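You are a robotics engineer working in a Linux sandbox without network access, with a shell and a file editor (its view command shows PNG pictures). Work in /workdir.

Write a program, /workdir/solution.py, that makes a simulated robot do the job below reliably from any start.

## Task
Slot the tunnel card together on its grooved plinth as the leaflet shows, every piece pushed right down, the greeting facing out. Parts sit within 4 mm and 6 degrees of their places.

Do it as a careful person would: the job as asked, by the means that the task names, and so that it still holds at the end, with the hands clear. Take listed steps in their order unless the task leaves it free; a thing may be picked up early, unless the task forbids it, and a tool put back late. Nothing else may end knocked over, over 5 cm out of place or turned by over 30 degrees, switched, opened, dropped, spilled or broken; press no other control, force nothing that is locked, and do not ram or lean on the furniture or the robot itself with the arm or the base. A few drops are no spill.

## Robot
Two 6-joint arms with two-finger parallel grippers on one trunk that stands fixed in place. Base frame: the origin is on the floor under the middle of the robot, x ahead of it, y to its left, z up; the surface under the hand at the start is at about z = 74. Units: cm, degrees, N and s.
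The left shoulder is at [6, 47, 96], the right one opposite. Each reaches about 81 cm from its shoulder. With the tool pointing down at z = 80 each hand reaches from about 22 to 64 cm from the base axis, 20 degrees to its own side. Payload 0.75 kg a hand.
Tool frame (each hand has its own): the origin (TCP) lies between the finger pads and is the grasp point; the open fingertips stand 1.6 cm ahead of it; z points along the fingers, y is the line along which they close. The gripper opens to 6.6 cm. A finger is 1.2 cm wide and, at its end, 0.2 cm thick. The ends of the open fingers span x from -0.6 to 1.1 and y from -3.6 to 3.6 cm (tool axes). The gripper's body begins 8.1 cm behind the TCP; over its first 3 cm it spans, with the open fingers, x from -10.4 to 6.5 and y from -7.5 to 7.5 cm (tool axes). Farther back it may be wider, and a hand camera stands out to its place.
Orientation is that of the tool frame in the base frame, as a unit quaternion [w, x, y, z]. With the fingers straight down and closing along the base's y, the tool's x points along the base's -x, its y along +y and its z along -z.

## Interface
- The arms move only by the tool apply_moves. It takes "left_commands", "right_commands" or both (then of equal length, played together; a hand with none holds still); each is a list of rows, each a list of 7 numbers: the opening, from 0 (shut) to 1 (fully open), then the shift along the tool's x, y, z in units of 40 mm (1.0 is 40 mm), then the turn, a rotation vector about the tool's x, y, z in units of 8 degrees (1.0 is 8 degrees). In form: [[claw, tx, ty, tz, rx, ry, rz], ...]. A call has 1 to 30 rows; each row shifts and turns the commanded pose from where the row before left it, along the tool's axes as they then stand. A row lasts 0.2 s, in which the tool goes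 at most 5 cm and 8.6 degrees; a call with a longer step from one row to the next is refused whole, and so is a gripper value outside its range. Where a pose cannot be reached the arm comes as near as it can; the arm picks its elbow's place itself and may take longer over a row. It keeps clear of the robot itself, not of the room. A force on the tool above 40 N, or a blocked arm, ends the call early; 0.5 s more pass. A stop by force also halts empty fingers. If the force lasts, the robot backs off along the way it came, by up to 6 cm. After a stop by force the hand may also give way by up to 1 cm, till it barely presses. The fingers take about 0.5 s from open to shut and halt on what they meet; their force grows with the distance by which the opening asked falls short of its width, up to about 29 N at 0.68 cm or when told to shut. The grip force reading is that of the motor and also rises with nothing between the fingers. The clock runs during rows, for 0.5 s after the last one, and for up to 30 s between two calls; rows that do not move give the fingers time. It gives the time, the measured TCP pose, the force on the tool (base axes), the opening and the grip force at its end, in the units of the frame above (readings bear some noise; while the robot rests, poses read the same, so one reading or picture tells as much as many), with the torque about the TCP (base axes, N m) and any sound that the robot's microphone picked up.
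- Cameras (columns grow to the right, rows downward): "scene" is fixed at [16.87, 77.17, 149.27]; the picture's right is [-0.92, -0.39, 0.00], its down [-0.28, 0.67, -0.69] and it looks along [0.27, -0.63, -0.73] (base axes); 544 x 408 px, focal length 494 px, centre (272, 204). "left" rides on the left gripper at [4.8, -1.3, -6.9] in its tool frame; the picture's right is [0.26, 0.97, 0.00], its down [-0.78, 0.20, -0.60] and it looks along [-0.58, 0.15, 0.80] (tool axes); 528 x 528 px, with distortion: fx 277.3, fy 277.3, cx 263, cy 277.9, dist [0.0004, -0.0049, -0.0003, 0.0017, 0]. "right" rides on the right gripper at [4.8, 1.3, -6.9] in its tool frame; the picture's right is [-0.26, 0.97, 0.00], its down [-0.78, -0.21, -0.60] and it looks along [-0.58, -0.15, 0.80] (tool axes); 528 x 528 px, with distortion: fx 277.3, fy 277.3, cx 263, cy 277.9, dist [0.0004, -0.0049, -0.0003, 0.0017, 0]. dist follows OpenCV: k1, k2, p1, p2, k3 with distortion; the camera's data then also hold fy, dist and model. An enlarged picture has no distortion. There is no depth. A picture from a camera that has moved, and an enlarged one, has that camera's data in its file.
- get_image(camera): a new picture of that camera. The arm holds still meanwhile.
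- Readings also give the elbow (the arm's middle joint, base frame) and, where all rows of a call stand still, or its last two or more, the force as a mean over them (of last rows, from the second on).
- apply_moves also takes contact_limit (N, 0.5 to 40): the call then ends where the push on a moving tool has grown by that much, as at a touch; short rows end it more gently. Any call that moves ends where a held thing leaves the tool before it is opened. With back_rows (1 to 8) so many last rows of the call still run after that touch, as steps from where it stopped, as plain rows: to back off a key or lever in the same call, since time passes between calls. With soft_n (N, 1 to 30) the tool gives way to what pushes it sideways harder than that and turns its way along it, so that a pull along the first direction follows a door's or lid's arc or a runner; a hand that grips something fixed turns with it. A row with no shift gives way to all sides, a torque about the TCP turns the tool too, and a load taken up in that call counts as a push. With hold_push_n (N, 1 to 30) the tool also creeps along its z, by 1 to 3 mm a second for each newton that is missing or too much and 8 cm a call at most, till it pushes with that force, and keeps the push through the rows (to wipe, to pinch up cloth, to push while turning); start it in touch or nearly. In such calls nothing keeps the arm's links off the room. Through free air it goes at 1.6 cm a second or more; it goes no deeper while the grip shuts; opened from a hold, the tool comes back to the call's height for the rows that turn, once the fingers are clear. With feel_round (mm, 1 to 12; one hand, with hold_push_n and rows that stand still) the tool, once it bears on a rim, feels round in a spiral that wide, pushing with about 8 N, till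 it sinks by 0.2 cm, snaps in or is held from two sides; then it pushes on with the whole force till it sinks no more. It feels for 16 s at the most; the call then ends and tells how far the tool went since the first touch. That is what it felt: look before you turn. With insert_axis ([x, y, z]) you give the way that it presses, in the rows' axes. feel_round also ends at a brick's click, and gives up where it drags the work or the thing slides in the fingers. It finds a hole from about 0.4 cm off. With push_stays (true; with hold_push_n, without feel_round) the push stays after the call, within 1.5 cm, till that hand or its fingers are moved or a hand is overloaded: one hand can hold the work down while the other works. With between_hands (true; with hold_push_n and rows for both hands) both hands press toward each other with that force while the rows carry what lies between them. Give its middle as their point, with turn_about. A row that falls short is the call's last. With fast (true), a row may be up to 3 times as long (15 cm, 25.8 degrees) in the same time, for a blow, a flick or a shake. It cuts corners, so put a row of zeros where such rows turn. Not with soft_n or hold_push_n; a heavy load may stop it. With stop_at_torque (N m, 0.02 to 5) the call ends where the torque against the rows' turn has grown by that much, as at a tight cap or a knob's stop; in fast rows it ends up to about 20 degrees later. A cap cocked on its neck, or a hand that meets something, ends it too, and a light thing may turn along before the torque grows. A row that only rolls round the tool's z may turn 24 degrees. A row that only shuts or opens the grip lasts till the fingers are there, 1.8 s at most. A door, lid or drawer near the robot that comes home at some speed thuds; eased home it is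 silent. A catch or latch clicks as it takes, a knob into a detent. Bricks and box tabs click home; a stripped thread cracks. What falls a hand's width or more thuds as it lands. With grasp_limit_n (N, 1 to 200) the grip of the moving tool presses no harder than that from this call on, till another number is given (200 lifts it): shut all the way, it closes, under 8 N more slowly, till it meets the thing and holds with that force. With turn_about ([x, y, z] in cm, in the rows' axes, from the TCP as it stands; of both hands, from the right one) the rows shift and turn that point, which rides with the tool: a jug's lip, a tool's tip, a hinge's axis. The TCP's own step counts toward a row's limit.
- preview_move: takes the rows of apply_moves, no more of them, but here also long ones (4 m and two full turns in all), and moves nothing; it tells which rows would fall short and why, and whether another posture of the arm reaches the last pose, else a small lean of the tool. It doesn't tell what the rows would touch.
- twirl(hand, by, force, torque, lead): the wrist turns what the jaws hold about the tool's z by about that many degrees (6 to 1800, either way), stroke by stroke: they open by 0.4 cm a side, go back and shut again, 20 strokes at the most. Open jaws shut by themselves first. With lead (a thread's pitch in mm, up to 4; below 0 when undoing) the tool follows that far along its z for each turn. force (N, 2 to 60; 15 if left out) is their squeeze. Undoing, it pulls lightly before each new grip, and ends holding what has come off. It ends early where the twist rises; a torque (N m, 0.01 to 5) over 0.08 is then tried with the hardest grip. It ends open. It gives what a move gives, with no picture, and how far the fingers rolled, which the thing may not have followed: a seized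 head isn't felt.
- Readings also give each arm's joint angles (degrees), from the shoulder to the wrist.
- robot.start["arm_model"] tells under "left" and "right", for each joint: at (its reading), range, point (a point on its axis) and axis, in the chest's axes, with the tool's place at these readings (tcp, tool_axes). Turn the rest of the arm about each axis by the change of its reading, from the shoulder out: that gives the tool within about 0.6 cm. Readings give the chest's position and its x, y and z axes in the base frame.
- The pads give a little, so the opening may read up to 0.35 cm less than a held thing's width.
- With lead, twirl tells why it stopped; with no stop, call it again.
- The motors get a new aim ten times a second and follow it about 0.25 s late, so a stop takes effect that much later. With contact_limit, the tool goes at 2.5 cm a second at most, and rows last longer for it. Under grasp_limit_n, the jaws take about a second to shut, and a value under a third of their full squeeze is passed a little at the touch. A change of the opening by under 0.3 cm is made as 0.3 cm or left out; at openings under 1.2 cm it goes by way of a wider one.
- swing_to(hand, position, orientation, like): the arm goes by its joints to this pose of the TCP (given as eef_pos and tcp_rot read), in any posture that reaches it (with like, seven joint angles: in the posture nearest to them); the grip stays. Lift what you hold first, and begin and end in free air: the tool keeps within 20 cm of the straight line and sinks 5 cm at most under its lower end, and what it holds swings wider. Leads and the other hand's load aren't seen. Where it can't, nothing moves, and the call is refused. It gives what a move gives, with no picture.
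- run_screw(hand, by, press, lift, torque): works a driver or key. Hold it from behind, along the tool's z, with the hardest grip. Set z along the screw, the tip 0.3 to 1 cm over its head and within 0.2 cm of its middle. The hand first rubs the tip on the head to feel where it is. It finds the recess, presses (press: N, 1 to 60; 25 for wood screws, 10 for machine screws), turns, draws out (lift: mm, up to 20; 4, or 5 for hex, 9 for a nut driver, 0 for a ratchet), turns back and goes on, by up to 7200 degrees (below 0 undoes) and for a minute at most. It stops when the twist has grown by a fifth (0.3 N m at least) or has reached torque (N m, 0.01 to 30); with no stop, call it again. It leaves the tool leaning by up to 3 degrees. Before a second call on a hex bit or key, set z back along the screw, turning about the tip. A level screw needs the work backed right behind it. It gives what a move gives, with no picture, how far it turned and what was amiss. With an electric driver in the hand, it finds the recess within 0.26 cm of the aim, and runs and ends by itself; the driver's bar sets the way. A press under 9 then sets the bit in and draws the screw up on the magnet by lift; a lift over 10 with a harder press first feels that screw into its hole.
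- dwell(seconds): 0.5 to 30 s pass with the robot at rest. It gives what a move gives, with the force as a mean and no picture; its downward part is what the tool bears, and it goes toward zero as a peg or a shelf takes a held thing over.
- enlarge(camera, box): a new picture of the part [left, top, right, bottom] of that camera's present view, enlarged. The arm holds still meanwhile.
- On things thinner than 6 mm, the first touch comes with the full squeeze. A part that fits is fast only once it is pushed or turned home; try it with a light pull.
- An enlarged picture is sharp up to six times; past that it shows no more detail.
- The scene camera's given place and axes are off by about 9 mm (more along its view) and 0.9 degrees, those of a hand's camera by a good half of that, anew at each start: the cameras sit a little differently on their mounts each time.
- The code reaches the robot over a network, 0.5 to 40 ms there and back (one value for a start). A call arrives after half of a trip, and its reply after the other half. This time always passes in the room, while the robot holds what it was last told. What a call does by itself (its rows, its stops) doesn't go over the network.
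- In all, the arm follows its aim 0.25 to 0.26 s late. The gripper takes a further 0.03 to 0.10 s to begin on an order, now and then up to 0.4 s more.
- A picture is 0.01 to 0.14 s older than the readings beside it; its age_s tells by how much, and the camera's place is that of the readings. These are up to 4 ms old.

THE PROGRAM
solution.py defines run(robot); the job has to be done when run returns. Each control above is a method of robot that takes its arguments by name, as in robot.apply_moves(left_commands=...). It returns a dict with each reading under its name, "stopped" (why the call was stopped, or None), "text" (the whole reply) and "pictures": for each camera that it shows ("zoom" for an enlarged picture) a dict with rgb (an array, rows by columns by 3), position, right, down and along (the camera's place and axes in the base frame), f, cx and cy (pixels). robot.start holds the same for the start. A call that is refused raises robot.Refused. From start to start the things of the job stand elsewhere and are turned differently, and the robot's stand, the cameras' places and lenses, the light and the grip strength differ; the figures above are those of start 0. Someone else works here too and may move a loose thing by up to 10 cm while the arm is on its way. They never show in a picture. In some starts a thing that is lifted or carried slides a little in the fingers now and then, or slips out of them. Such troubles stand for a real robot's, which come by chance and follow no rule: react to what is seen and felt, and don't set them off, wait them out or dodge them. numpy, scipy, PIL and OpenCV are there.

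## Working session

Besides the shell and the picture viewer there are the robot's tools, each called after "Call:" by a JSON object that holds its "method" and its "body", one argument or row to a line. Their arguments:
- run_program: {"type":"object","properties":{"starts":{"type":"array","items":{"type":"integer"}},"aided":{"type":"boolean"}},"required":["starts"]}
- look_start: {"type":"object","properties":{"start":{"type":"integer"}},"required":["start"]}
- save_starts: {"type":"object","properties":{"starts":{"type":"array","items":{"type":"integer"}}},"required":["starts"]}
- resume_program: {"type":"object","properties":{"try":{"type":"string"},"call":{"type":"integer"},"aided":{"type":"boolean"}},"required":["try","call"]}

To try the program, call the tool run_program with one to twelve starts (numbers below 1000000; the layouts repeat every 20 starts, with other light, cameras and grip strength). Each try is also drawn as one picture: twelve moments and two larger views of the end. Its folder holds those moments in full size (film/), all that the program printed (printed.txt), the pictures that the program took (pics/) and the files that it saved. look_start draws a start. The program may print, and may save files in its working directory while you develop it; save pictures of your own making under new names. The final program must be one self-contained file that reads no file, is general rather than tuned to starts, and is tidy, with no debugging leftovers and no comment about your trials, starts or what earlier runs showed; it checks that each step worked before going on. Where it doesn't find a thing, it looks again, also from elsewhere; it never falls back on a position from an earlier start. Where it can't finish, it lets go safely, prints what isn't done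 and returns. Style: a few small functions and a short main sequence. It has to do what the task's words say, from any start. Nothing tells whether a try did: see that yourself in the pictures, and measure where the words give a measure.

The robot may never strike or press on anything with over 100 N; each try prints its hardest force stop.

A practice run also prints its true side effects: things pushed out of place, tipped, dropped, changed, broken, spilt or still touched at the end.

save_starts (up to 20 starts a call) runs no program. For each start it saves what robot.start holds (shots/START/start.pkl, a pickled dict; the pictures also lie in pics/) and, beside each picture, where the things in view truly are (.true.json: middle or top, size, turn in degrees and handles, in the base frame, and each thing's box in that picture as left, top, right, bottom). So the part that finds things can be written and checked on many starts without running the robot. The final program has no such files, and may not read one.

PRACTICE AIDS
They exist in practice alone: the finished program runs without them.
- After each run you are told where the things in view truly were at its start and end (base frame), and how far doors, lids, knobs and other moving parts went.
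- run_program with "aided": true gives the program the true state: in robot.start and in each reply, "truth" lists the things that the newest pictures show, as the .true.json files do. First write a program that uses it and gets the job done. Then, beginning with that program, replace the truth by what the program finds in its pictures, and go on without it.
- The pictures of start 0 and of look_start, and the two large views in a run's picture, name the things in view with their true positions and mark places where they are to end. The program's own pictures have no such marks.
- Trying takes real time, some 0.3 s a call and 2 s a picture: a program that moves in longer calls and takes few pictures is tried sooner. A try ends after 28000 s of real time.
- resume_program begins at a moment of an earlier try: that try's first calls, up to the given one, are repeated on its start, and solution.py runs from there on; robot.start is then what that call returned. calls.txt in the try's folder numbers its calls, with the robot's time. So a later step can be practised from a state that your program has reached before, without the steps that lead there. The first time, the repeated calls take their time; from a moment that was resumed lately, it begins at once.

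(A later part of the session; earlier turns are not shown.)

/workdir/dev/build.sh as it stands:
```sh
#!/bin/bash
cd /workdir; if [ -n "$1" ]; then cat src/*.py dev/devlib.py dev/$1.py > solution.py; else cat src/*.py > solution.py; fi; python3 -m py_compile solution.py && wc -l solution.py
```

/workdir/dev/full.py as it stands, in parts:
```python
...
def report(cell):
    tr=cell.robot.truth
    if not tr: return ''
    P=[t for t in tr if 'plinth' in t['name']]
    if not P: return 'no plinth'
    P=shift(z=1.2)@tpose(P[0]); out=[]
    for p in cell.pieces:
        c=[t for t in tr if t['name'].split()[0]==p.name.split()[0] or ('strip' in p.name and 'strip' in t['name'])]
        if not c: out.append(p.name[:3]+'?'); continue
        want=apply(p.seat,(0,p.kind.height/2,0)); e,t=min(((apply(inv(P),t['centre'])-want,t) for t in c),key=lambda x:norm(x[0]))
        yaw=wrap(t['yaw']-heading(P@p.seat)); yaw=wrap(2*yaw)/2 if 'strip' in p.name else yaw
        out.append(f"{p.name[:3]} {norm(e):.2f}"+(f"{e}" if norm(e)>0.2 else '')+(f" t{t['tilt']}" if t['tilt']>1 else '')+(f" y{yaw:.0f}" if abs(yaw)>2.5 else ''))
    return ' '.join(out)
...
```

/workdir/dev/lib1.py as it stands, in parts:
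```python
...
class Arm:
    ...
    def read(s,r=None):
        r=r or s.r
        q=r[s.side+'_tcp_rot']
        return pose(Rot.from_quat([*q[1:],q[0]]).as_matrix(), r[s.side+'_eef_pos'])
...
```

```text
start 43: the program crashed; ended at 287 s after 106 calls; force stops 0; side effects: none; picture: runs/029_start43/film.png
truly, at the start (base frame, cm): grooved plinth middle [33.7, 16.6, 76.3], turned -5.0 degrees; yellow back panel middle [48.0, 50.3, 80.7], turned -90.0 degrees; purple frame middle [38.2, -13.3, 80.7], turned -90.0 degrees; green frame middle [28.7, 50.3, 80.7], turned -90.0 degrees; pink frame middle [47.7, -13.3, 80.7], turned -90.0 degrees; white frame middle [38.2, 50.3, 80.7], turned -90.0 degrees; slotted strip middle [43.0, 35.3, 76.8], turned -90.0 degrees; slotted strip middle [33.5, 35.3, 76.8], turned -90.0 degrees; orange card butterfly middle [29.0, -10.5, 78.1], turned -90.0 degrees; blue card butterfly middle [29.0, 1.5, 78.1], turned -90.0 degrees; greeting plaque middle [41.0, 1.7, 76.9], turned -90.0 degrees; grey project board middle [38.0, 18.5, 75.1], turned -90.0 degrees; tunnel card leaflet middle [64.0, 17.3, 87.3], turned -91.0 degrees
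truly, at the end (base frame, cm): grooved plinth middle [33.2, 14.7, 76.3], turned -92.0 degrees; yellow back panel middle [48.0, 50.3, 80.7], turned -90.0 degrees; purple frame middle [38.2, -13.3, 80.7], turned -90.0 degrees; green frame middle [28.7, 50.3, 80.7], turned -90.0 degrees; pink frame middle [47.7, -13.3, 80.7], turned -90.0 degrees; white frame middle [38.2, 50.3, 80.7], turned -90.0 degrees; slotted strip middle [43.0, 35.3, 76.8], turned -90.0 degrees; slotted strip middle [33.5, 35.3, 76.8], turned -90.0 degrees; orange card butterfly middle [29.0, -10.5, 78.1], turned -90.0 degrees; blue card butterfly middle [29.0, 1.5, 78.1], turned -90.0 degrees; greeting plaque middle [41.0, 1.7, 76.9], turned -90.0 degrees; grey project board middle [38.0, 18.5, 75.1], turned -90.0 degrees; towel middle [56.5, 80.8, 74.8], its own corners [[68.4, 95.8, 74.3], [50.2, 97.2, 74.1], [48.8, 65.7, 74.1], [61.8, 65.1, 74.1]], 44% lying open; tunnel card leaflet middle [64.0, 17.3, 87.3], turned -91.0 degrees


yel 36.94[-36.09   7.75  -1.2 ] pur 27.92[27.81  2.17 -1.2 ] t3 gre 36.23[-35.42  -7.54  -1.2 ] t3 pin 31.65[27.48 15.67 -1.2 ] t4 whi 36.27[-35.75   5.95  -1.2 ] t4 lef 18.82[-15.46  -2.22 -10.5 ] y-88 rig 27.89[-25.74  -2.22 -10.5 ] y-88 ora 30.67[30.63  0.88 -1.2 ] blu 8.14[ 8.04  0.46 -1.2 ] gre 19.29[12.72 14.45 -1.2 ]
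Traceback (most recent call last):
  File "solution.py", line 1513, in run
    logged(lambda:_run(Proxy(robot)),robot)
    ~~~~~~^^^^^^^^^^^^^^^^^^^^^^^^^^^^^^^^^
  File "solution.py", line 1506, in logged
    try: job()
         ~~~^^
  File "solution.py", line 1513, in <lambda>
    logged(lambda:_run(Proxy(robot)),robot)
                  ~~~~^^^^^^^^^^^^^^
  File "solution.py", line 1422, in run
    seat(cell, piece)
    ~~~~^^^^^^^^^^^^^
  File "solution.py", line 1498, in seat
    CELL[:]=[cell]; checkpoint(cell,piece.name[:5].strip()); _seat(cell,piece)
                                                             ~~~~~^^^^^^^^^^^^
  File "solution.py", line 1409, in seat
    return put_in(cell, piece)
  File "solution.py", line 1371, in put_in
    locate_piece(cell, take.arm, piece)
    ~~~~~~~~~~~~^^^^^^^^^^^^^^^^^^^^^^^
  File "solution.py", line 1138, in locate_piece
    view = arm.look(outline, 2.0)
  File "solution.py", line 1501, in look
    if s.robot.truth: open('truth.txt','a').write(f"{s.robot.n} "+'; '.join(f"{t['name'][:6]} {t['centre']} {t['yaw']} {t['tilt']}" for t in s.robot.truth)+'\n')
                                                                  ~~~~~~~~~^^^^^^^^^^^^^^^^^^^^^^^^^^^^^^^^^^^^^^^^^^^^^^^^^^^^^^^^^^^^^^^^^^^^^^^^^^^^^^^^
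  File "solution.py", line 1501, in <genexpr>
    if s.robot.truth: open('truth.txt','a').write(f"{s.robot.n} "+'; '.join(f"{t['name'][:6]} {t['centre']} {t['yaw']} {t['tilt']}" for t in s.robot.truth)+'\n')
                                                                                                             ~^^^^^^^
KeyError: 'yaw'

start 44: the program crashed; ended at 234 s after 89 calls; force stops 0; side effects: none; picture: runs/029_start44/film.png
truly, at the start (base frame, cm): grooved plinth middle [46.8, 4.4, 76.3], turned -91.0 degrees; yellow back panel middle [56.4, 36.0, 80.7], turned -91.0 degrees; purple frame middle [45.4, -27.4, 80.7], turned -91.0 degrees; green frame middle [37.1, 36.4, 80.7], turned -91.0 degrees; pink frame middle [54.9, -27.6, 80.7], turned -91.0 degrees; white frame middle [46.6, 36.2, 80.7], turned -91.0 degrees; slotted strip middle [51.1, 21.1, 76.8], turned -91.0 degrees; slotted strip middle [41.6, 21.3, 76.8], turned -91.0 degrees; orange card butterfly middle [36.2, -24.4, 78.1], turned -91.0 degrees; blue card butterfly middle [36.5, -12.4, 78.1], turned -91.0 degrees; greeting plaque middle [48.5, -12.4, 76.9], turned -91.0 degrees; grey project board middle [45.8, 4.4, 75.1], turned -91.0 degrees; tunnel card leaflet middle [75.9, -1.6, 87.3], turned -91.0 degrees
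truly, at the end (base frame, cm): grooved plinth middle [40.0, 1.7, 76.3], turned -92.0 degrees; yellow back panel middle [56.4, 36.0, 80.7], turned -91.0 degrees; purple frame middle [45.4, -27.4, 80.7], turned -91.0 degrees; green frame middle [37.1, 36.4, 80.7], turned -91.0 degrees; pink frame middle [54.8, -27.6, 80.7], turned -91.0 degrees; white frame middle [46.5, 36.2, 80.7], turned -91.0 degrees; slotted strip middle [51.1, 21.1, 76.8], turned -91.0 degrees; slotted strip middle [41.6, 21.3, 76.8], turned -91.0 degrees; orange card butterfly middle [36.2, -24.4, 78.1], turned -91.0 degrees; blue card butterfly middle [36.5, -12.4, 78.1], turned -91.0 degrees; greeting plaque middle [48.5, -12.4, 76.9], turned -91.0 degrees; grey project board middle [45.8, 4.4, 75.1], turned -91.0 degrees; towel middle [66.5, 65.8, 74.8], its own corners [[78.4, 80.8, 74.3], [60.2, 82.2, 74.1], [58.8, 50.7, 74.1], [71.7, 50.2, 74.1]], 44% lying open


yel 36.11[-34.85   9.39  -1.2 ] pur 29.04[28.89  2.61 -1.2 ] t4 gre 35.10[-34.58  -5.91  -1.2 ] t4 pin 32.94[28.77 16.01 -1.2 ] t4 whi 35.53[-34.71   7.49  -1.2 ] t4 lef 17.93[-14.5   -0.89 -10.5 ] y-89 rig 26.93[-24.78  -0.89 -10.5 ] y-89 ora 31.57[31.52  1.31 -1.2 ] blu 9.07[ 8.91  1.19 -1.2 ] gre 20.55[13.79 15.19 -1.2 ]
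Traceback (most recent call last):
  File "solution.py", line 1513, in run
    logged(lambda:_run(Proxy(robot)),robot)
    ~~~~~~^^^^^^^^^^^^^^^^^^^^^^^^^^^^^^^^^
  File "solution.py", line 1506, in logged
    try: job()
         ~~~^^
  File "solution.py", line 1513, in <lambda>
    logged(lambda:_run(Proxy(robot)),robot)
                  ~~~~^^^^^^^^^^^^^^
  File "solution.py", line 1422, in run
    seat(cell, piece)
    ~~~~^^^^^^^^^^^^^
  File "solution.py", line 1498, in seat
    CELL[:]=[cell]; checkpoint(cell,piece.name[:5].strip()); _seat(cell,piece)
                                                             ~~~~~^^^^^^^^^^^^
  File "solution.py", line 1409, in seat
    return put_in(cell, piece)
  File "solution.py", line 1371, in put_in
    locate_piece(cell, take.arm, piece)
    ~~~~~~~~~~~~^^^^^^^^^^^^^^^^^^^^^^^
  File "solution.py", line 1138, in locate_piece
    view = arm.look(outline, 2.0)
  File "solution.py", line 1501, in look
    if s.robot.truth: open('truth.txt','a').write(f"{s.robot.n} "+'; '.join(f"{t['name'][:6]} {t['centre']} {t['yaw']} {t['tilt']}" for t in s.robot.truth)+'\n')
                                                                  ~~~~~~~~~^^^^^^^^^^^^^^^^^^^^^^^^^^^^^^^^^^^^^^^^^^^^^^^^^^^^^^^^^^^^^^^^^^^^^^^^^^^^^^^^
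  File "solution.py", line 1501, in <genexpr>
    if s.robot.truth: open('truth.txt','a').write(f"{s.robot.n} "+'; '.join(f"{t['name'][:6]} {t['centre']} {t['yaw']} {t['tilt']}" for t in s.robot.truth)+'\n')
                                                                                                             ~^^^^^^^
KeyError: 'yaw'

start 45: the program crashed; ended at 379 s after 133 calls; force stops 0; side effects: none; picture: runs/029_start45/film.png
truly, at the start (base frame, cm): grooved plinth middle [36.1, 3.3, 76.3], turned 101.0 degrees; yellow back panel middle [51.6, 36.2, 80.7], turned -90.0 degrees; purple frame middle [41.9, -27.4, 80.7], turned -90.0 degrees; green frame middle [32.4, 36.2, 80.7], turned -90.0 degrees; pink frame middle [51.4, -27.4, 80.7], turned -90.0 degrees; white frame middle [41.8, 36.2, 80.7], turned -90.0 degrees; slotted strip middle [46.6, 21.2, 76.8], turned -90.0 degrees; slotted strip middle [37.1, 21.2, 76.8], turned -90.0 degrees; orange card butterfly middle [32.7, -24.6, 78.1], turned -90.0 degrees; blue card butterfly middle [32.7, -12.6, 78.1], turned -90.0 degrees; greeting plaque middle [44.7, -12.4, 76.9], turned -90.0 degrees; grey project board middle [41.6, 4.4, 75.1], turned -90.0 degrees; tunnel card leaflet middle [70.5, -2.9, 87.3], turned -83.0 degrees
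truly, at the end (base frame, cm): grooved plinth middle [36.5, 1.1, 76.3], turned -90.0 degrees; yellow back panel middle [51.6, 36.2, 80.7], turned -90.0 degrees; purple frame middle [41.8, -27.4, 80.7], turned -90.0 degrees; green frame middle [32.3, 36.2, 80.7], turned -90.0 degrees; pink frame middle [51.3, -27.4, 80.7], turned -90.0 degrees; white frame middle [41.8, 36.2, 80.7], turned -90.0 degrees; slotted strip middle [46.6, 21.2, 76.8], turned -90.0 degrees; slotted strip middle [37.1, 21.2, 76.8], turned -90.0 degrees; orange card butterfly middle [32.7, -24.6, 78.1], turned -90.0 degrees; blue card butterfly middle [32.7, -12.6, 78.1], turned -90.0 degrees; greeting plaque middle [44.7, -12.4, 76.9], turned -90.0 degrees; grey project board middle [41.6, 4.4, 75.1], turned -90.0 degrees; towel middle [61.5, 65.8, 74.8], its own corners [[73.4, 80.8, 74.3], [55.2, 82.2, 74.1], [53.8, 50.7, 74.1], [66.7, 50.2, 74.1]], 44% lying open


yel 36.33[-35.1   9.3  -1.2] pur 28.56[28.5  1.5 -1.2] t4 gre 35.63[-35.1  -6.   -1.2] t4 pin 32.23[28.5 15.  -1.2] t4 whi 35.91[-35.1   7.5  -1.2] t4 lef 18.32[-14.96  -1.2  -10.5 ] y-90 rig 27.36[-25.24  -1.2  -10.5 ] y-90 ora 31.03[31.   0.4 -1.2] blu 8.49[ 8.4  0.4 -1.2] gre 19.77[13.5 14.4 -1.2]
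Traceback (most recent call last):
  File "solution.py", line 1513, in run
    logged(lambda:_run(Proxy(robot)),robot)
    ~~~~~~^^^^^^^^^^^^^^^^^^^^^^^^^^^^^^^^^
  File "solution.py", line 1506, in logged
    try: job()
         ~~~^^
  File "solution.py", line 1513, in <lambda>
    logged(lambda:_run(Proxy(robot)),robot)
                  ~~~~^^^^^^^^^^^^^^
  File "solution.py", line 1422, in run
    seat(cell, piece)
    ~~~~^^^^^^^^^^^^^
  File "solution.py", line 1498, in seat
    CELL[:]=[cell]; checkpoint(cell,piece.name[:5].strip()); _seat(cell,piece)
                                                             ~~~~~^^^^^^^^^^^^
  File "solution.py", line 1409, in seat
    return put_in(cell, piece)
  File "solution.py", line 1371, in put_in
    locate_piece(cell, take.arm, piece)
    ~~~~~~~~~~~~^^^^^^^^^^^^^^^^^^^^^^^
  File "solution.py", line 1138, in locate_piece
    view = arm.look(outline, 2.0)
  File "solution.py", line 1501, in look
    if s.robot.truth: open('truth.txt','a').write(f"{s.robot.n} "+'; '.join(f"{t['name'][:6]} {t['centre']} {t['yaw']} {t['tilt']}" for t in s.robot.truth)+'\n')
                                                                  ~~~~~~~~~^^^^^^^^^^^^^^^^^^^^^^^^^^^^^^^^^^^^^^^^^^^^^^^^^^^^^^^^^^^^^^^^^^^^^^^^^^^^^^^^
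  File "solution.py", line 1501, in <genexpr>
    if s.robot.truth: open('truth.txt','a').write(f"{s.robot.n} "+'; '.join(f"{t['name'][:6]} {t['centre']} {t['yaw']} {t['tilt']}" for t in s.robot.truth)+'\n')
                                                                                                             ~^^^^^^^
KeyError: 'yaw'

start 46: the program crashed; ended at 224 s after 83 calls; force stops 0; side effects: none; picture: runs/029_start46/film.png
truly, at the start (base frame, cm): grooved plinth middle [38.4, 9.2, 76.3], turned -90.0 degrees; yellow back panel middle [47.6, 40.9, 80.7], turned -90.0 degrees; purple frame middle [37.4, -22.6, 80.7], turned -90.0 degrees; green frame middle [28.4, 41.1, 80.7], turned -90.0 degrees; pink frame middle [46.8, -22.6, 80.7], turned -90.0 degrees; white frame middle [37.8, 41.0, 80.7], turned -90.0 degrees; slotted strip middle [42.5, 26.0, 76.8], turned -90.0 degrees; slotted strip middle [33.0, 26.1, 76.8], turned -90.0 degrees; orange card butterfly middle [28.2, -19.7, 78.1], turned -90.0 degrees; blue card butterfly middle [28.3, -7.7, 78.1], turned -90.0 degrees; greeting plaque middle [40.3, -7.6, 76.9], turned -90.0 degrees; grey project board middle [37.4, 9.2, 75.1], turned -90.0 degrees; tunnel card leaflet middle [63.8, 7.3, 87.3], turned -93.0 degrees
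truly, at the end (base frame, cm): grooved plinth middle [31.1, 4.5, 76.3], turned -90.0 degrees; yellow back panel middle [47.6, 40.9, 80.7], turned -90.0 degrees; purple frame middle [37.4, -22.6, 80.7], turned -90.0 degrees; green frame middle [28.3, 41.1, 80.7], turned -90.0 degrees; pink frame middle [46.8, -22.6, 80.7], turned -90.0 degrees; white frame middle [37.8, 41.0, 80.7], turned -90.0 degrees; slotted strip middle [42.5, 26.0, 76.8], turned -90.0 degrees; slotted strip middle [33.0, 26.1, 76.8], turned -90.0 degrees; orange card butterfly middle [28.2, -19.7, 78.1], turned -90.0 degrees; blue card butterfly middle [28.3, -7.7, 78.1], turned -90.0 degrees; greeting plaque middle [40.3, -7.6, 76.9], turned -90.0 degrees; grey project board middle [37.4, 9.2, 75.1], turned -90.0 degrees; towel middle [56.5, 70.8, 74.8], its own corners [[68.4, 85.8, 74.3], [50.2, 87.2, 74.1], [48.8, 55.7, 74.1], [61.8, 55.1, 74.1]], 44% lying open


yel 37.96[-36.4  10.7  -1.2] pur 27.24[27.1  2.5 -1.2] t3 gre 36.91[-36.6  -4.6  -1.2] t3 pin 31.44[27.1 15.9 -1.2] t3 whi 37.59[-36.5   8.9  -1.2] t3 lef 19.52[-16.46   0.1  -10.5 ] y-90 rig 28.73[-26.74   0.1  -10.5 ] y-90 ora 29.55[29.5  1.3 -1.2] blu 7.14[ 6.9  1.4 -1.2] gre 19.62[12.1 15.4 -1.2]
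Traceback (most recent call last):
  File "solution.py", line 1513, in run
    logged(lambda:_run(Proxy(robot)),robot)
    ~~~~~~^^^^^^^^^^^^^^^^^^^^^^^^^^^^^^^^^
  File "solution.py", line 1506, in logged
    try: job()
         ~~~^^
  File "solution.py", line 1513, in <lambda>
    logged(lambda:_run(Proxy(robot)),robot)
                  ~~~~^^^^^^^^^^^^^^
  File "solution.py", line 1422, in run
    seat(cell, piece)
    ~~~~^^^^^^^^^^^^^
  File "solution.py", line 1498, in seat
    CELL[:]=[cell]; checkpoint(cell,piece.name[:5].strip()); _seat(cell,piece)
                                                             ~~~~~^^^^^^^^^^^^
  File "solution.py", line 1409, in seat
    return put_in(cell, piece)
  File "solution.py", line 1371, in put_in
    locate_piece(cell, take.arm, piece)
    ~~~~~~~~~~~~^^^^^^^^^^^^^^^^^^^^^^^
  File "solution.py", line 1138, in locate_piece
    view = arm.look(outline, 2.0)
  File "solution.py", line 1501, in look
    if s.robot.truth: open('truth.txt','a').write(f"{s.robot.n} "+'; '.join(f"{t['name'][:6]} {t['centre']} {t['yaw']} {t['tilt']}" for t in s.robot.truth)+'\n')
                                                                  ~~~~~~~~~^^^^^^^^^^^^^^^^^^^^^^^^^^^^^^^^^^^^^^^^^^^^^^^^^^^^^^^^^^^^^^^^^^^^^^^^^^^^^^^^
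  File "solution.py", line 1501, in <genexpr>
    if s.robot.truth: open('truth.txt','a').write(f"{s.robot.n} "+'; '.join(f"{t['name'][:6]} {t['centre']} {t['yaw']} {t['tilt']}" for t in s.robot.truth)+'\n')
                                                                                                             ~^^^^^^^
KeyError: 'yaw'

start 47: the program crashed; ended at 311 s after 110 calls; force stops 0; side effects: none; picture: runs/029_start47/film.png
truly, at the start (base frame, cm): grooved plinth middle [40.5, 17.9, 76.3], turned 170.0 degrees; yellow back panel middle [51.4, 51.0, 80.7], turned -91.0 degrees; purple frame middle [40.9, -12.5, 80.7], turned -91.0 degrees; green frame middle [32.1, 51.2, 80.7], turned -91.0 degrees; pink frame middle [50.4, -12.6, 80.7], turned -91.0 degrees; white frame middle [41.6, 51.1, 80.7], turned -91.0 degrees; slotted strip middle [46.2, 36.1, 76.8], turned -91.0 degrees; slotted strip middle [36.7, 36.2, 76.8], turned -91.0 degrees; orange card butterfly middle [31.8, -9.6, 78.1], turned -91.0 degrees; blue card butterfly middle [31.9, 2.4, 78.1], turned -91.0 degrees; greeting plaque middle [43.9, 2.5, 76.9], turned -91.0 degrees; grey project board middle [41.1, 19.3, 75.1], turned -91.0 degrees
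truly, at the end (base frame, cm): grooved plinth middle [36.8, 15.7, 76.3], turned -92.0 degrees; yellow back panel middle [51.4, 51.0, 80.7], turned -91.0 degrees; purple frame middle [40.9, -12.5, 80.7], turned -91.0 degrees; green frame middle [32.1, 51.2, 80.7], turned -91.0 degrees; pink frame middle [50.4, -12.6, 80.7], turned -91.0 degrees; white frame middle [41.6, 51.1, 80.7], turned -91.0 degrees; slotted strip middle [46.2, 36.1, 76.8], turned -91.0 degrees; slotted strip middle [36.7, 36.2, 76.8], turned -91.0 degrees; orange card butterfly middle [31.8, -9.6, 78.1], turned -91.0 degrees; blue card butterfly middle [31.9, 2.4, 78.1], turned -91.0 degrees; greeting plaque middle [43.9, 2.5, 76.9], turned -91.0 degrees; grey project board middle [41.1, 19.3, 75.1], turned -91.0 degrees; towel middle [61.5, 80.8, 74.8], its own corners [[73.3, 95.8, 74.3], [55.2, 97.2, 74.1], [53.7, 65.7, 74.1], [66.7, 65.2, 74.1]], 44% lying open


yel 36.60[-35.79   7.56  -1.2 ] pur 28.09[28.04  1.28 -1.2 ] t3 gre 36.17[-35.31  -7.74  -1.2 ] t3 pin 31.51[27.81 14.78 -1.2 ] t4 whi 36.03[-35.55   5.76  -1.2 ] t4 lef 18.78[-15.34  -2.62 -10.5 ] y-89 rig 27.82[-25.62  -2.62 -10.5 ] y-89 ora 30.78[30.76  0.09 -1.2 ] blu 8.25[ 8.16 -0.23 -1.2 ] gre 18.93[12.94 13.76 -1.2 ]
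Traceback (most recent call last):
  File "solution.py", line 1513, in run
    logged(lambda:_run(Proxy(robot)),robot)
    ~~~~~~^^^^^^^^^^^^^^^^^^^^^^^^^^^^^^^^^
  File "solution.py", line 1506, in logged
    try: job()
         ~~~^^
  File "solution.py", line 1513, in <lambda>
    logged(lambda:_run(Proxy(robot)),robot)
                  ~~~~^^^^^^^^^^^^^^
  File "solution.py", line 1422, in run
    seat(cell, piece)
    ~~~~^^^^^^^^^^^^^
  File "solution.py", line 1498, in seat
    CELL[:]=[cell]; checkpoint(cell,piece.name[:5].strip()); _seat(cell,piece)
                                                             ~~~~~^^^^^^^^^^^^
  File "solution.py", line 1409, in seat
    return put_in(cell, piece)
  File "solution.py", line 1371, in put_in
    locate_piece(cell, take.arm, piece)
    ~~~~~~~~~~~~^^^^^^^^^^^^^^^^^^^^^^^
  File "solution.py", line 1138, in locate_piece
    view = arm.look(outline, 2.0)
  File "solution.py", line 1501, in look
    if s.robot.truth: open('truth.txt','a').write(f"{s.robot.n} "+'; '.join(f"{t['name'][:6]} {t['centre']} {t['yaw']} {t['tilt']}" for t in s.robot.truth)+'\n')
                                                                  ~~~~~~~~~^^^^^^^^^^^^^^^^^^^^^^^^^^^^^^^^^^^^^^^^^^^^^^^^^^^^^^^^^^^^^^^^^^^^^^^^^^^^^^^^
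  File "solution.py", line 1501, in <genexpr>
    if s.robot.truth: open('truth.txt','a').write(f"{s.robot.n} "+'; '.join(f"{t['name'][:6]} {t['centre']} {t['yaw']} {t['tilt']}" for t in s.robot.truth)+'\n')
                                                                                                             ~^^^^^^^
KeyError: 'yaw'

start 48: the program crashed; ended at 309 s after 108 calls; force stops 0; side effects: none; picture: runs/029_start48/film.png
truly, at the start (base frame, cm): grooved plinth middle [40.8, 12.1, 76.3], turned -173.0 degrees; yellow back panel middle [46.8, 45.1, 80.7], turned -90.0 degrees; purple frame middle [36.9, -18.5, 80.7], turned -90.0 degrees; green frame middle [27.5, 45.1, 80.7], turned -90.0 degrees; pink frame middle [46.4, -18.5, 80.7], turned -90.0 degrees; white frame middle [37.0, 45.1, 80.7], turned -90.0 degrees; slotted strip middle [41.8, 30.1, 76.8], turned -90.0 degrees; slotted strip middle [32.3, 30.1, 76.8], turned -90.0 degrees; orange card butterfly middle [27.7, -15.7, 78.1], turned -90.0 degrees; blue card butterfly middle [27.7, -3.7, 78.1], turned -90.0 degrees; greeting plaque middle [39.7, -3.5, 76.9], turned -90.0 degrees; grey project board middle [36.8, 13.3, 75.1], turned -90.0 degrees; tunnel card leaflet middle [64.3, 13.5, 87.3], turned -85.0 degrees
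truly, at the end (base frame, cm): grooved plinth middle [31.3, 10.7, 76.3], turned -91.0 degrees; yellow back panel middle [46.8, 45.1, 80.7], turned -90.0 degrees; purple frame middle [36.9, -18.5, 80.7], turned -90.0 degrees; green frame middle [27.5, 45.1, 80.7], turned -90.0 degrees; pink frame middle [46.4, -18.5, 80.7], turned -90.0 degrees; white frame middle [37.0, 45.1, 80.7], turned -90.0 degrees; slotted strip middle [41.8, 30.1, 76.8], turned -90.0 degrees; slotted strip middle [32.3, 30.1, 76.8], turned -90.0 degrees; orange card butterfly middle [27.7, -15.7, 78.1], turned -90.0 degrees; blue card butterfly middle [27.7, -3.7, 78.1], turned -90.0 degrees; greeting plaque middle [39.7, -3.5, 76.9], turned -90.0 degrees; grey project board middle [36.8, 13.3, 75.1], turned -90.0 degrees; towel middle [56.5, 75.8, 74.8], its own corners [[68.3, 90.8, 74.3], [50.2, 92.2, 74.1], [48.7, 60.7, 74.1], [61.7, 60.2, 74.1]], 44% lying open; tunnel card leaflet middle [64.3, 13.5, 87.3], turned -85.0 degrees


yel 35.86[-34.67   9.1   -1.2 ] pur 29.21[29.1   2.31 -1.2 ] t3 gre 34.90[-34.33  -6.2   -1.2 ] t3 pin 32.99[28.93 15.81 -1.2 ] t4 whi 35.28[-34.49   7.3   -1.2 ] t4 lef 17.76[-14.27  -1.14 -10.5 ] y-89 rig 26.73[-24.55  -1.14 -10.5 ] y-89 ora 31.80[31.76  1.06 -1.2 ] blu 9.28[ 9.16  0.85 -1.2 ] gre 20.48[14.05 14.85 -1.2 ]
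Traceback (most recent call last):
  File "solution.py", line 1513, in run
    logged(lambda:_run(Proxy(robot)),robot)
    ~~~~~~^^^^^^^^^^^^^^^^^^^^^^^^^^^^^^^^^
  File "solution.py", line 1506, in logged
    try: job()
         ~~~^^
  File "solution.py", line 1513, in <lambda>
    logged(lambda:_run(Proxy(robot)),robot)
                  ~~~~^^^^^^^^^^^^^^
  File "solution.py", line 1422, in run
    seat(cell, piece)
    ~~~~^^^^^^^^^^^^^
  File "solution.py", line 1498, in seat
    CELL[:]=[cell]; checkpoint(cell,piece.name[:5].strip()); _seat(cell,piece)
                                                             ~~~~~^^^^^^^^^^^^
  File "solution.py", line 1409, in seat
    return put_in(cell, piece)
  File "solution.py", line 1371, in put_in
    locate_piece(cell, take.arm, piece)
    ~~~~~~~~~~~~^^^^^^^^^^^^^^^^^^^^^^^
  File "solution.py", line 1138, in locate_piece
    view = arm.look(outline, 2.0)
  File "solution.py", line 1501, in look
    if s.robot.truth: open('truth.txt','a').write(f"{s.robot.n} "+'; '.join(f"{t['name'][:6]} {t['centre']} {t['yaw']} {t['tilt']}" for t in s.robot.truth)+'\n')
                                                                  ~~~~~~~~~^^^^^^^^^^^^^^^^^^^^^^^^^^^^^^^^^^^^^^^^^^^^^^^^^^^^^^^^^^^^^^^^^^^^^^^^^^^^^^^^
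  File "solution.py", line 1501, in <genexpr>
    if s.robot.truth: open('truth.txt','a').write(f"{s.robot.n} "+'; '.join(f"{t['name'][:6]} {t['centre']} {t['yaw']} {t['tilt']}" for t in s.robot.truth)+'\n')
                                                                                                             ~^^^^^^^
KeyError: 'yaw'

start 49: the program crashed; ended at 245 s after 92 calls; force stops 0; side effects: none; picture: runs/029_start49/film.png
truly, at the start (base frame, cm): grooved plinth middle [38.0, 2.9, 76.3], turned -90.0 degrees; yellow back panel middle [47.0, 34.8, 80.7], turned -90.0 degrees; purple frame middle [37.3, -28.9, 80.7], turned -90.0 degrees; green frame middle [27.7, 34.7, 80.7], turned -90.0 degrees; pink frame middle [46.8, -28.8, 80.7], turned -90.0 degrees; white frame middle [37.2, 34.7, 80.7], turned -90.0 degrees; slotted strip middle [42.0, 19.7, 76.8], turned -90.0 degrees; slotted strip middle [32.5, 19.7, 76.8], turned -90.0 degrees; orange card butterfly middle [28.1, -26.1, 78.1], turned -90.0 degrees; blue card butterfly middle [28.0, -14.1, 78.1], turned -90.0 degrees; greeting plaque middle [40.0, -13.9, 76.9], turned -90.0 degrees; grey project board middle [37.0, 2.9, 75.1], turned -90.0 degrees; tunnel card leaflet middle [65.1, 3.2, 87.3], turned -85.0 degrees
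truly, at the end (base frame, cm): grooved plinth middle [32.0, 1.3, 76.3], turned -90.0 degrees; yellow back panel middle [47.0, 34.8, 80.7], turned -90.0 degrees; purple frame middle [37.3, -28.9, 80.7], turned -90.0 degrees; green frame middle [27.7, 34.7, 80.7], turned -90.0 degrees; pink frame middle [46.8, -28.8, 80.7], turned -90.0 degrees; white frame middle [37.1, 34.7, 80.7], turned -90.0 degrees; slotted strip middle [42.0, 19.7, 76.8], turned -90.0 degrees; slotted strip middle [32.5, 19.7, 76.8], turned -90.0 degrees; orange card butterfly middle [28.1, -26.1, 78.1], turned -90.0 degrees; blue card butterfly middle [28.0, -14.1, 78.1], turned -90.0 degrees; greeting plaque middle [40.0, -13.9, 76.9], turned -90.0 degrees; grey project board middle [37.0, 2.9, 75.1], turned -90.0 degrees; towel middle [56.5, 65.8, 74.8], its own corners [[68.4, 80.8, 74.3], [50.2, 82.2, 74.1], [48.8, 50.7, 74.1], [61.8, 50.1, 74.1]], 44% lying open; tunnel card leaflet middle [65.1, 3.2, 87.3], turned -85.0 degrees


yel 34.76[-33.5   9.2  -1.2] pur 30.26[30.2  1.5 -1.2] t3 gre 33.97[-33.4  -6.1  -1.2] t3 pin 33.65[30.1 15.  -1.2] t3 whi 34.21[-33.4   7.3  -1.2] t3 lef 16.96[-13.26  -1.3  -10.5 ] y-90 rig 25.81[-23.54  -1.3  -10.5 ] y-90 ora 32.72[32.7  0.3 -1.2] blu 10.17[10.1  0.2 -1.2] gre 20.84[15.2 14.2 -1.2]
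Traceback (most recent call last):
  File "solution.py", line 1513, in run
    logged(lambda:_run(Proxy(robot)),robot)
    ~~~~~~^^^^^^^^^^^^^^^^^^^^^^^^^^^^^^^^^
  File "solution.py", line 1506, in logged
    try: job()
         ~~~^^
  File "solution.py", line 1513, in <lambda>
    logged(lambda:_run(Proxy(robot)),robot)
                  ~~~~^^^^^^^^^^^^^^
  File "solution.py", line 1422, in run
    seat(cell, piece)
    ~~~~^^^^^^^^^^^^^
  File "solution.py", line 1498, in seat
    CELL[:]=[cell]; checkpoint(cell,piece.name[:5].strip()); _seat(cell,piece)
                                                             ~~~~~^^^^^^^^^^^^
  File "solution.py", line 1409, in seat
    return put_in(cell, piece)
  File "solution.py", line 1371, in put_in
    locate_piece(cell, take.arm, piece)
    ~~~~~~~~~~~~^^^^^^^^^^^^^^^^^^^^^^^
  File "solution.py", line 1138, in locate_piece
    view = arm.look(outline, 2.0)
  File "solution.py", line 1501, in look
    if s.robot.truth: open('truth.txt','a').write(f"{s.robot.n} "+'; '.join(f"{t['name'][:6]} {t['centre']} {t['yaw']} {t['tilt']}" for t in s.robot.truth)+'\n')
                                                                  ~~~~~~~~~^^^^^^^^^^^^^^^^^^^^^^^^^^^^^^^^^^^^^^^^^^^^^^^^^^^^^^^^^^^^^^^^^^^^^^^^^^^^^^^^
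  File "solution.py", line 1501, in <genexpr>
    if s.robot.truth: open('truth.txt','a').write(f"{s.robot.n} "+'; '.join(f"{t['name'][:6]} {t['centre']} {t['yaw']} {t['tilt']}" for t in s.robot.truth)+'\n')
                                                                                                             ~^^^^^^^
KeyError: 'yaw'

start 50: the program crashed; ended at 290 s after 103 calls; force stops 0; side effects: none; picture: runs/029_start50/film.png
truly, at the start (base frame, cm): grooved plinth middle [45.2, 19.2, 76.3], turned -10.0 degrees; yellow back panel middle [51.5, 50.9, 80.7], turned -91.0 degrees; purple frame middle [40.1, -12.4, 80.7], turned -91.0 degrees; green frame middle [32.2, 51.4, 80.7], turned -91.0 degrees; pink frame middle [49.6, -12.7, 80.7], turned -91.0 degrees; white frame middle [41.7, 51.2, 80.7], turned -91.0 degrees; slotted strip middle [46.1, 36.1, 76.8], turned -91.0 degrees; slotted strip middle [36.6, 36.3, 76.8], turned -91.0 degrees; orange card butterfly middle [31.0, -9.4, 78.1], turned -91.0 degrees; blue card butterfly middle [31.3, 2.6, 78.1], turned -91.0 degrees; greeting plaque middle [43.3, 2.5, 76.9], turned -91.0 degrees; grey project board middle [40.7, 19.4, 75.1], turned -91.0 degrees; tunnel card leaflet middle [71.6, 13.7, 87.3], turned -93.0 degrees
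truly, at the end (base frame, cm): grooved plinth middle [34.6, 16.9, 76.3], turned -93.0 degrees; yellow back panel middle [51.5, 50.9, 80.7], turned -91.0 degrees; purple frame middle [40.1, -12.4, 80.7], turned -91.0 degrees; green frame middle [32.2, 51.4, 80.7], turned -91.0 degrees; pink frame middle [49.6, -12.6, 80.7], turned -91.0 degrees; white frame middle [41.7, 51.2, 80.7], turned -91.0 degrees; slotted strip middle [46.1, 36.1, 76.8], turned -91.0 degrees; slotted strip middle [36.6, 36.3, 76.8], turned -91.0 degrees; orange card butterfly middle [31.0, -9.4, 78.1], turned -91.0 degrees; blue card butterfly middle [31.3, 2.6, 78.1], turned -91.0 degrees; greeting plaque middle [43.3, 2.5, 76.9], turned -91.0 degrees; grey project board middle [40.7, 19.4, 75.1], turned -91.0 degrees; towel middle [61.5, 80.8, 74.8], its own corners [[73.3, 95.8, 74.3], [55.2, 97.2, 74.1], [53.7, 65.7, 74.1], [66.7, 65.2, 74.1]], 44% lying open


yel 36.08[-34.84   9.3   -1.2 ] pur 29.18[28.97  3.23 -1.2 ] t3 gre 34.87[-34.33  -6.    -1.2 ] t3 pin 33.22[28.67 16.72 -1.2 ] t4 whi 35.45[-34.62   7.5   -1.2 ] t4 lef 17.79[-14.34  -0.82 -10.5 ] y-88 rig 26.78[-24.62  -0.82 -10.5 ] y-88 ora 31.84[31.75  1.98 -1.2 ] blu 9.38[ 9.15  1.65 -1.2 ] gre 20.98[13.92 15.64 -1.2 ]
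Traceback (most recent call last):
  File "solution.py", line 1513, in run
    logged(lambda:_run(Proxy(robot)),robot)
    ~~~~~~^^^^^^^^^^^^^^^^^^^^^^^^^^^^^^^^^
  File "solution.py", line 1506, in logged
    try: job()
         ~~~^^
  File "solution.py", line 1513, in <lambda>
    logged(lambda:_run(Proxy(robot)),robot)
                  ~~~~^^^^^^^^^^^^^^
  File "solution.py", line 1422, in run
    seat(cell, piece)
    ~~~~^^^^^^^^^^^^^
  File "solution.py", line 1498, in seat
    CELL[:]=[cell]; checkpoint(cell,piece.name[:5].strip()); _seat(cell,piece)
                                                             ~~~~~^^^^^^^^^^^^
  File "solution.py", line 1409, in seat
    return put_in(cell, piece)
  File "solution.py", line 1371, in put_in
    locate_piece(cell, take.arm, piece)
    ~~~~~~~~~~~~^^^^^^^^^^^^^^^^^^^^^^^
  File "solution.py", line 1138, in locate_piece
    view = arm.look(outline, 2.0)
  File "solution.py", line 1501, in look
    if s.robot.truth: open('truth.txt','a').write(f"{s.robot.n} "+'; '.join(f"{t['name'][:6]} {t['centre']} {t['yaw']} {t['tilt']}" for t in s.robot.truth)+'\n')
                                                                  ~~~~~~~~~^^^^^^^^^^^^^^^^^^^^^^^^^^^^^^^^^^^^^^^^^^^^^^^^^^^^^^^^^^^^^^^^^^^^^^^^^^^^^^^^
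  File "solution.py", line 1501, in <genexpr>
    if s.robot.truth: open('truth.txt','a').write(f"{s.robot.n} "+'; '.join(f"{t['name'][:6]} {t['centre']} {t['yaw']} {t['tilt']}" for t in s.robot.truth)+'\n')
                                                                                                             ~^^^^^^^
KeyError: 'yaw'

start 51: the program crashed; ended at 278 s after 101 calls; force stops 0; side effects: none; picture: runs/029_start51/film.png
truly, at the start (base frame, cm): grooved plinth middle [44.9, 13.4, 76.3], turned -9.0 degrees; yellow back panel middle [57.7, 45.1, 80.7], turned -91.0 degrees; purple frame middle [47.4, -18.4, 80.7], turned -91.0 degrees; green frame middle [38.4, 45.2, 80.7], turned -91.0 degrees; pink frame middle [56.8, -18.5, 80.7], turned -91.0 degrees; white frame middle [47.9, 45.2, 80.7], turned -91.0 degrees; slotted strip middle [52.6, 30.1, 76.8], turned -91.0 degrees; slotted strip middle [43.1, 30.2, 76.8], turned -91.0 degrees; orange card butterfly middle [38.2, -15.5, 78.1], turned -91.0 degrees; blue card butterfly middle [38.3, -3.5, 78.1], turned -91.0 degrees; greeting plaque middle [50.3, -3.5, 76.9], turned -91.0 degrees; grey project board middle [47.4, 13.4, 75.1], turned -91.0 degrees
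truly, at the end (base frame, cm): grooved plinth middle [41.9, 10.0, 76.3], turned -88.0 degrees; yellow back panel middle [57.7, 45.1, 80.7], turned -91.0 degrees; purple frame middle [47.3, -18.4, 80.7], turned -91.0 degrees; green frame middle [38.4, 45.2, 80.7], turned -91.0 degrees; pink frame middle [56.8, -18.5, 80.7], turned -91.0 degrees; white frame middle [47.9, 45.2, 80.7], turned -91.0 degrees; slotted strip middle [52.6, 30.1, 76.8], turned -91.0 degrees; slotted strip middle [43.1, 30.2, 76.8], turned -91.0 degrees; orange card butterfly middle [38.2, -15.5, 78.1], turned -91.0 degrees; blue card butterfly middle [38.3, -3.5, 78.1], turned -91.0 degrees; greeting plaque middle [50.3, -3.5, 76.9], turned -91.0 degrees; towel middle [66.5, 75.8, 74.8], its own corners [[78.4, 90.8, 74.3], [60.2, 92.2, 74.1], [58.8, 60.7, 74.1], [71.8, 60.1, 74.1]], 44% lying open; grey project board middle [47.4, 13.4, 75.1], turned -91.0 degrees


yel 36.32[-34.53  11.22  -1.2 ] y-3 pur 28.60[28.57  0.61 -1.2 ] t3 y-3 gre 35.55[-35.3   -4.07  -1.2 ] t3 y-3 pin 32.27[29.  14.1 -1.2] t4 y-3 whi 36.24[-34.97   9.42  -1.2 ] t4 y-3 lef 18.31[-15.01   0.1  -10.5 ] y87 rig 27.38[-25.29   0.1  -10.5 ] y87 ora 30.68[30.66 -0.39 -1.2 ] y-3 blu 8.16[ 8.07  0.13 -1.2 ] y-3 gre 19.77[13.78 14.12 -1.2 ] y-3
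Traceback (most recent call last):
  File "solution.py", line 1513, in run
    logged(lambda:_run(Proxy(robot)),robot)
    ~~~~~~^^^^^^^^^^^^^^^^^^^^^^^^^^^^^^^^^
  File "solution.py", line 1506, in logged
    try: job()
         ~~~^^
  File "solution.py", line 1513, in <lambda>
    logged(lambda:_run(Proxy(robot)),robot)
                  ~~~~^^^^^^^^^^^^^^
  File "solution.py", line 1422, in run
    seat(cell, piece)
    ~~~~^^^^^^^^^^^^^
  File "solution.py", line 1498, in seat
    CELL[:]=[cell]; checkpoint(cell,piece.name[:5].strip()); _seat(cell,piece)
                                                             ~~~~~^^^^^^^^^^^^
  File "solution.py", line 1409, in seat
    return put_in(cell, piece)
  File "solution.py", line 1371, in put_in
    locate_piece(cell, take.arm, piece)
    ~~~~~~~~~~~~^^^^^^^^^^^^^^^^^^^^^^^
  File "solution.py", line 1138, in locate_piece
    view = arm.look(outline, 2.0)
  File "solution.py", line 1501, in look
    if s.robot.truth: open('truth.txt','a').write(f"{s.robot.n} "+'; '.join(f"{t['name'][:6]} {t['centre']} {t['yaw']} {t['tilt']}" for t in s.robot.truth)+'\n')
                                                                  ~~~~~~~~~^^^^^^^^^^^^^^^^^^^^^^^^^^^^^^^^^^^^^^^^^^^^^^^^^^^^^^^^^^^^^^^^^^^^^^^^^^^^^^^^
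  File "solution.py", line 1501, in <genexpr>
    if s.robot.truth: open('truth.txt','a').write(f"{s.robot.n} "+'; '.join(f"{t['name'][:6]} {t['centre']} {t['yaw']} {t['tilt']}" for t in s.robot.truth)+'\n')
                                                                                                             ~^^^^^^^
KeyError: 'yaw'
```

```bash
cd /workdir && python3 - <<'E'
s=open('dev/full.py').read()
s=s.replace("for t in s.robot.truth)+'\\n')","for t in s.robot.truth if 'yaw' in t and 'tilt' in t and 'centre' in t)+'\\n')")
s=s.replace("    try: job()\n    finally:","    try: job()\n    except Exception as e:\n        traceback.print_exc(file=log); print('Given up: CRASH',repr(e))\n    finally:")
s=s.replace("""(f"{e}" if norm(e)>0.2 else '')""","""(f"{e}" if 0.2<norm(e)<3 else '')""")
open('dev/full.py','w').write(s)
E
grep -n "truth.txt" dev/full.py | cut -c1-260; dev/build.sh full; for s in 40 41 42 43 44 45 46 47 48 49 50 51; do sed -n 2,5p runs/029_start$s/log.txt | tr '\n' ' ' | sed 's/  */ /g' | cut -c1-330; echo; done | python3 -c "
import sys,re,numpy as np
np.set_printoptions(precision=2,suppress=True,linewidth=200)
E=[]
for l in sys.stdin:
    g=re.findall(r'\[([^\]]*)\]',l)
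    v=[np.array(x.replace(',',' ').split(),float) for x in g]
    print(v[0],v[1]); E+=[x for x in v if len(x)==18]
E=np.array(E); print(len(E)); print(E.mean(0)); print(E.std(0)); print(abs(E).max(0))
"; grep -h "^board" runs/029*/log.txt | awk '{print $NF}' | cut -c1-4 | tr '\n' ' '
```

```text
22:    if s.robot.truth: open('truth.txt','a').write(f"{s.robot.n} "+'; '.join(f"{t['name'][:6]} {t['centre']} {t['yaw']} {t['tilt']}" for t in s.robot.truth if 'yaw' in t and 'tilt' in t and 'centre' in t)+'\n')
1515 solution.py
[13. 13.] [2.2 2.7 3.5 5.6]
0.75 0.86 0.71 0.65 0.80 0.85 0.80 0.79 0.83 0.71 0.81 0.71 0.82 Traceback (most recent call last):
  File "<string>", line 8, in <module>
    print(v[0],v[1]); E+=[x for x in v if len(x)==18]
          ~^^^
IndexError: list index out of range
```

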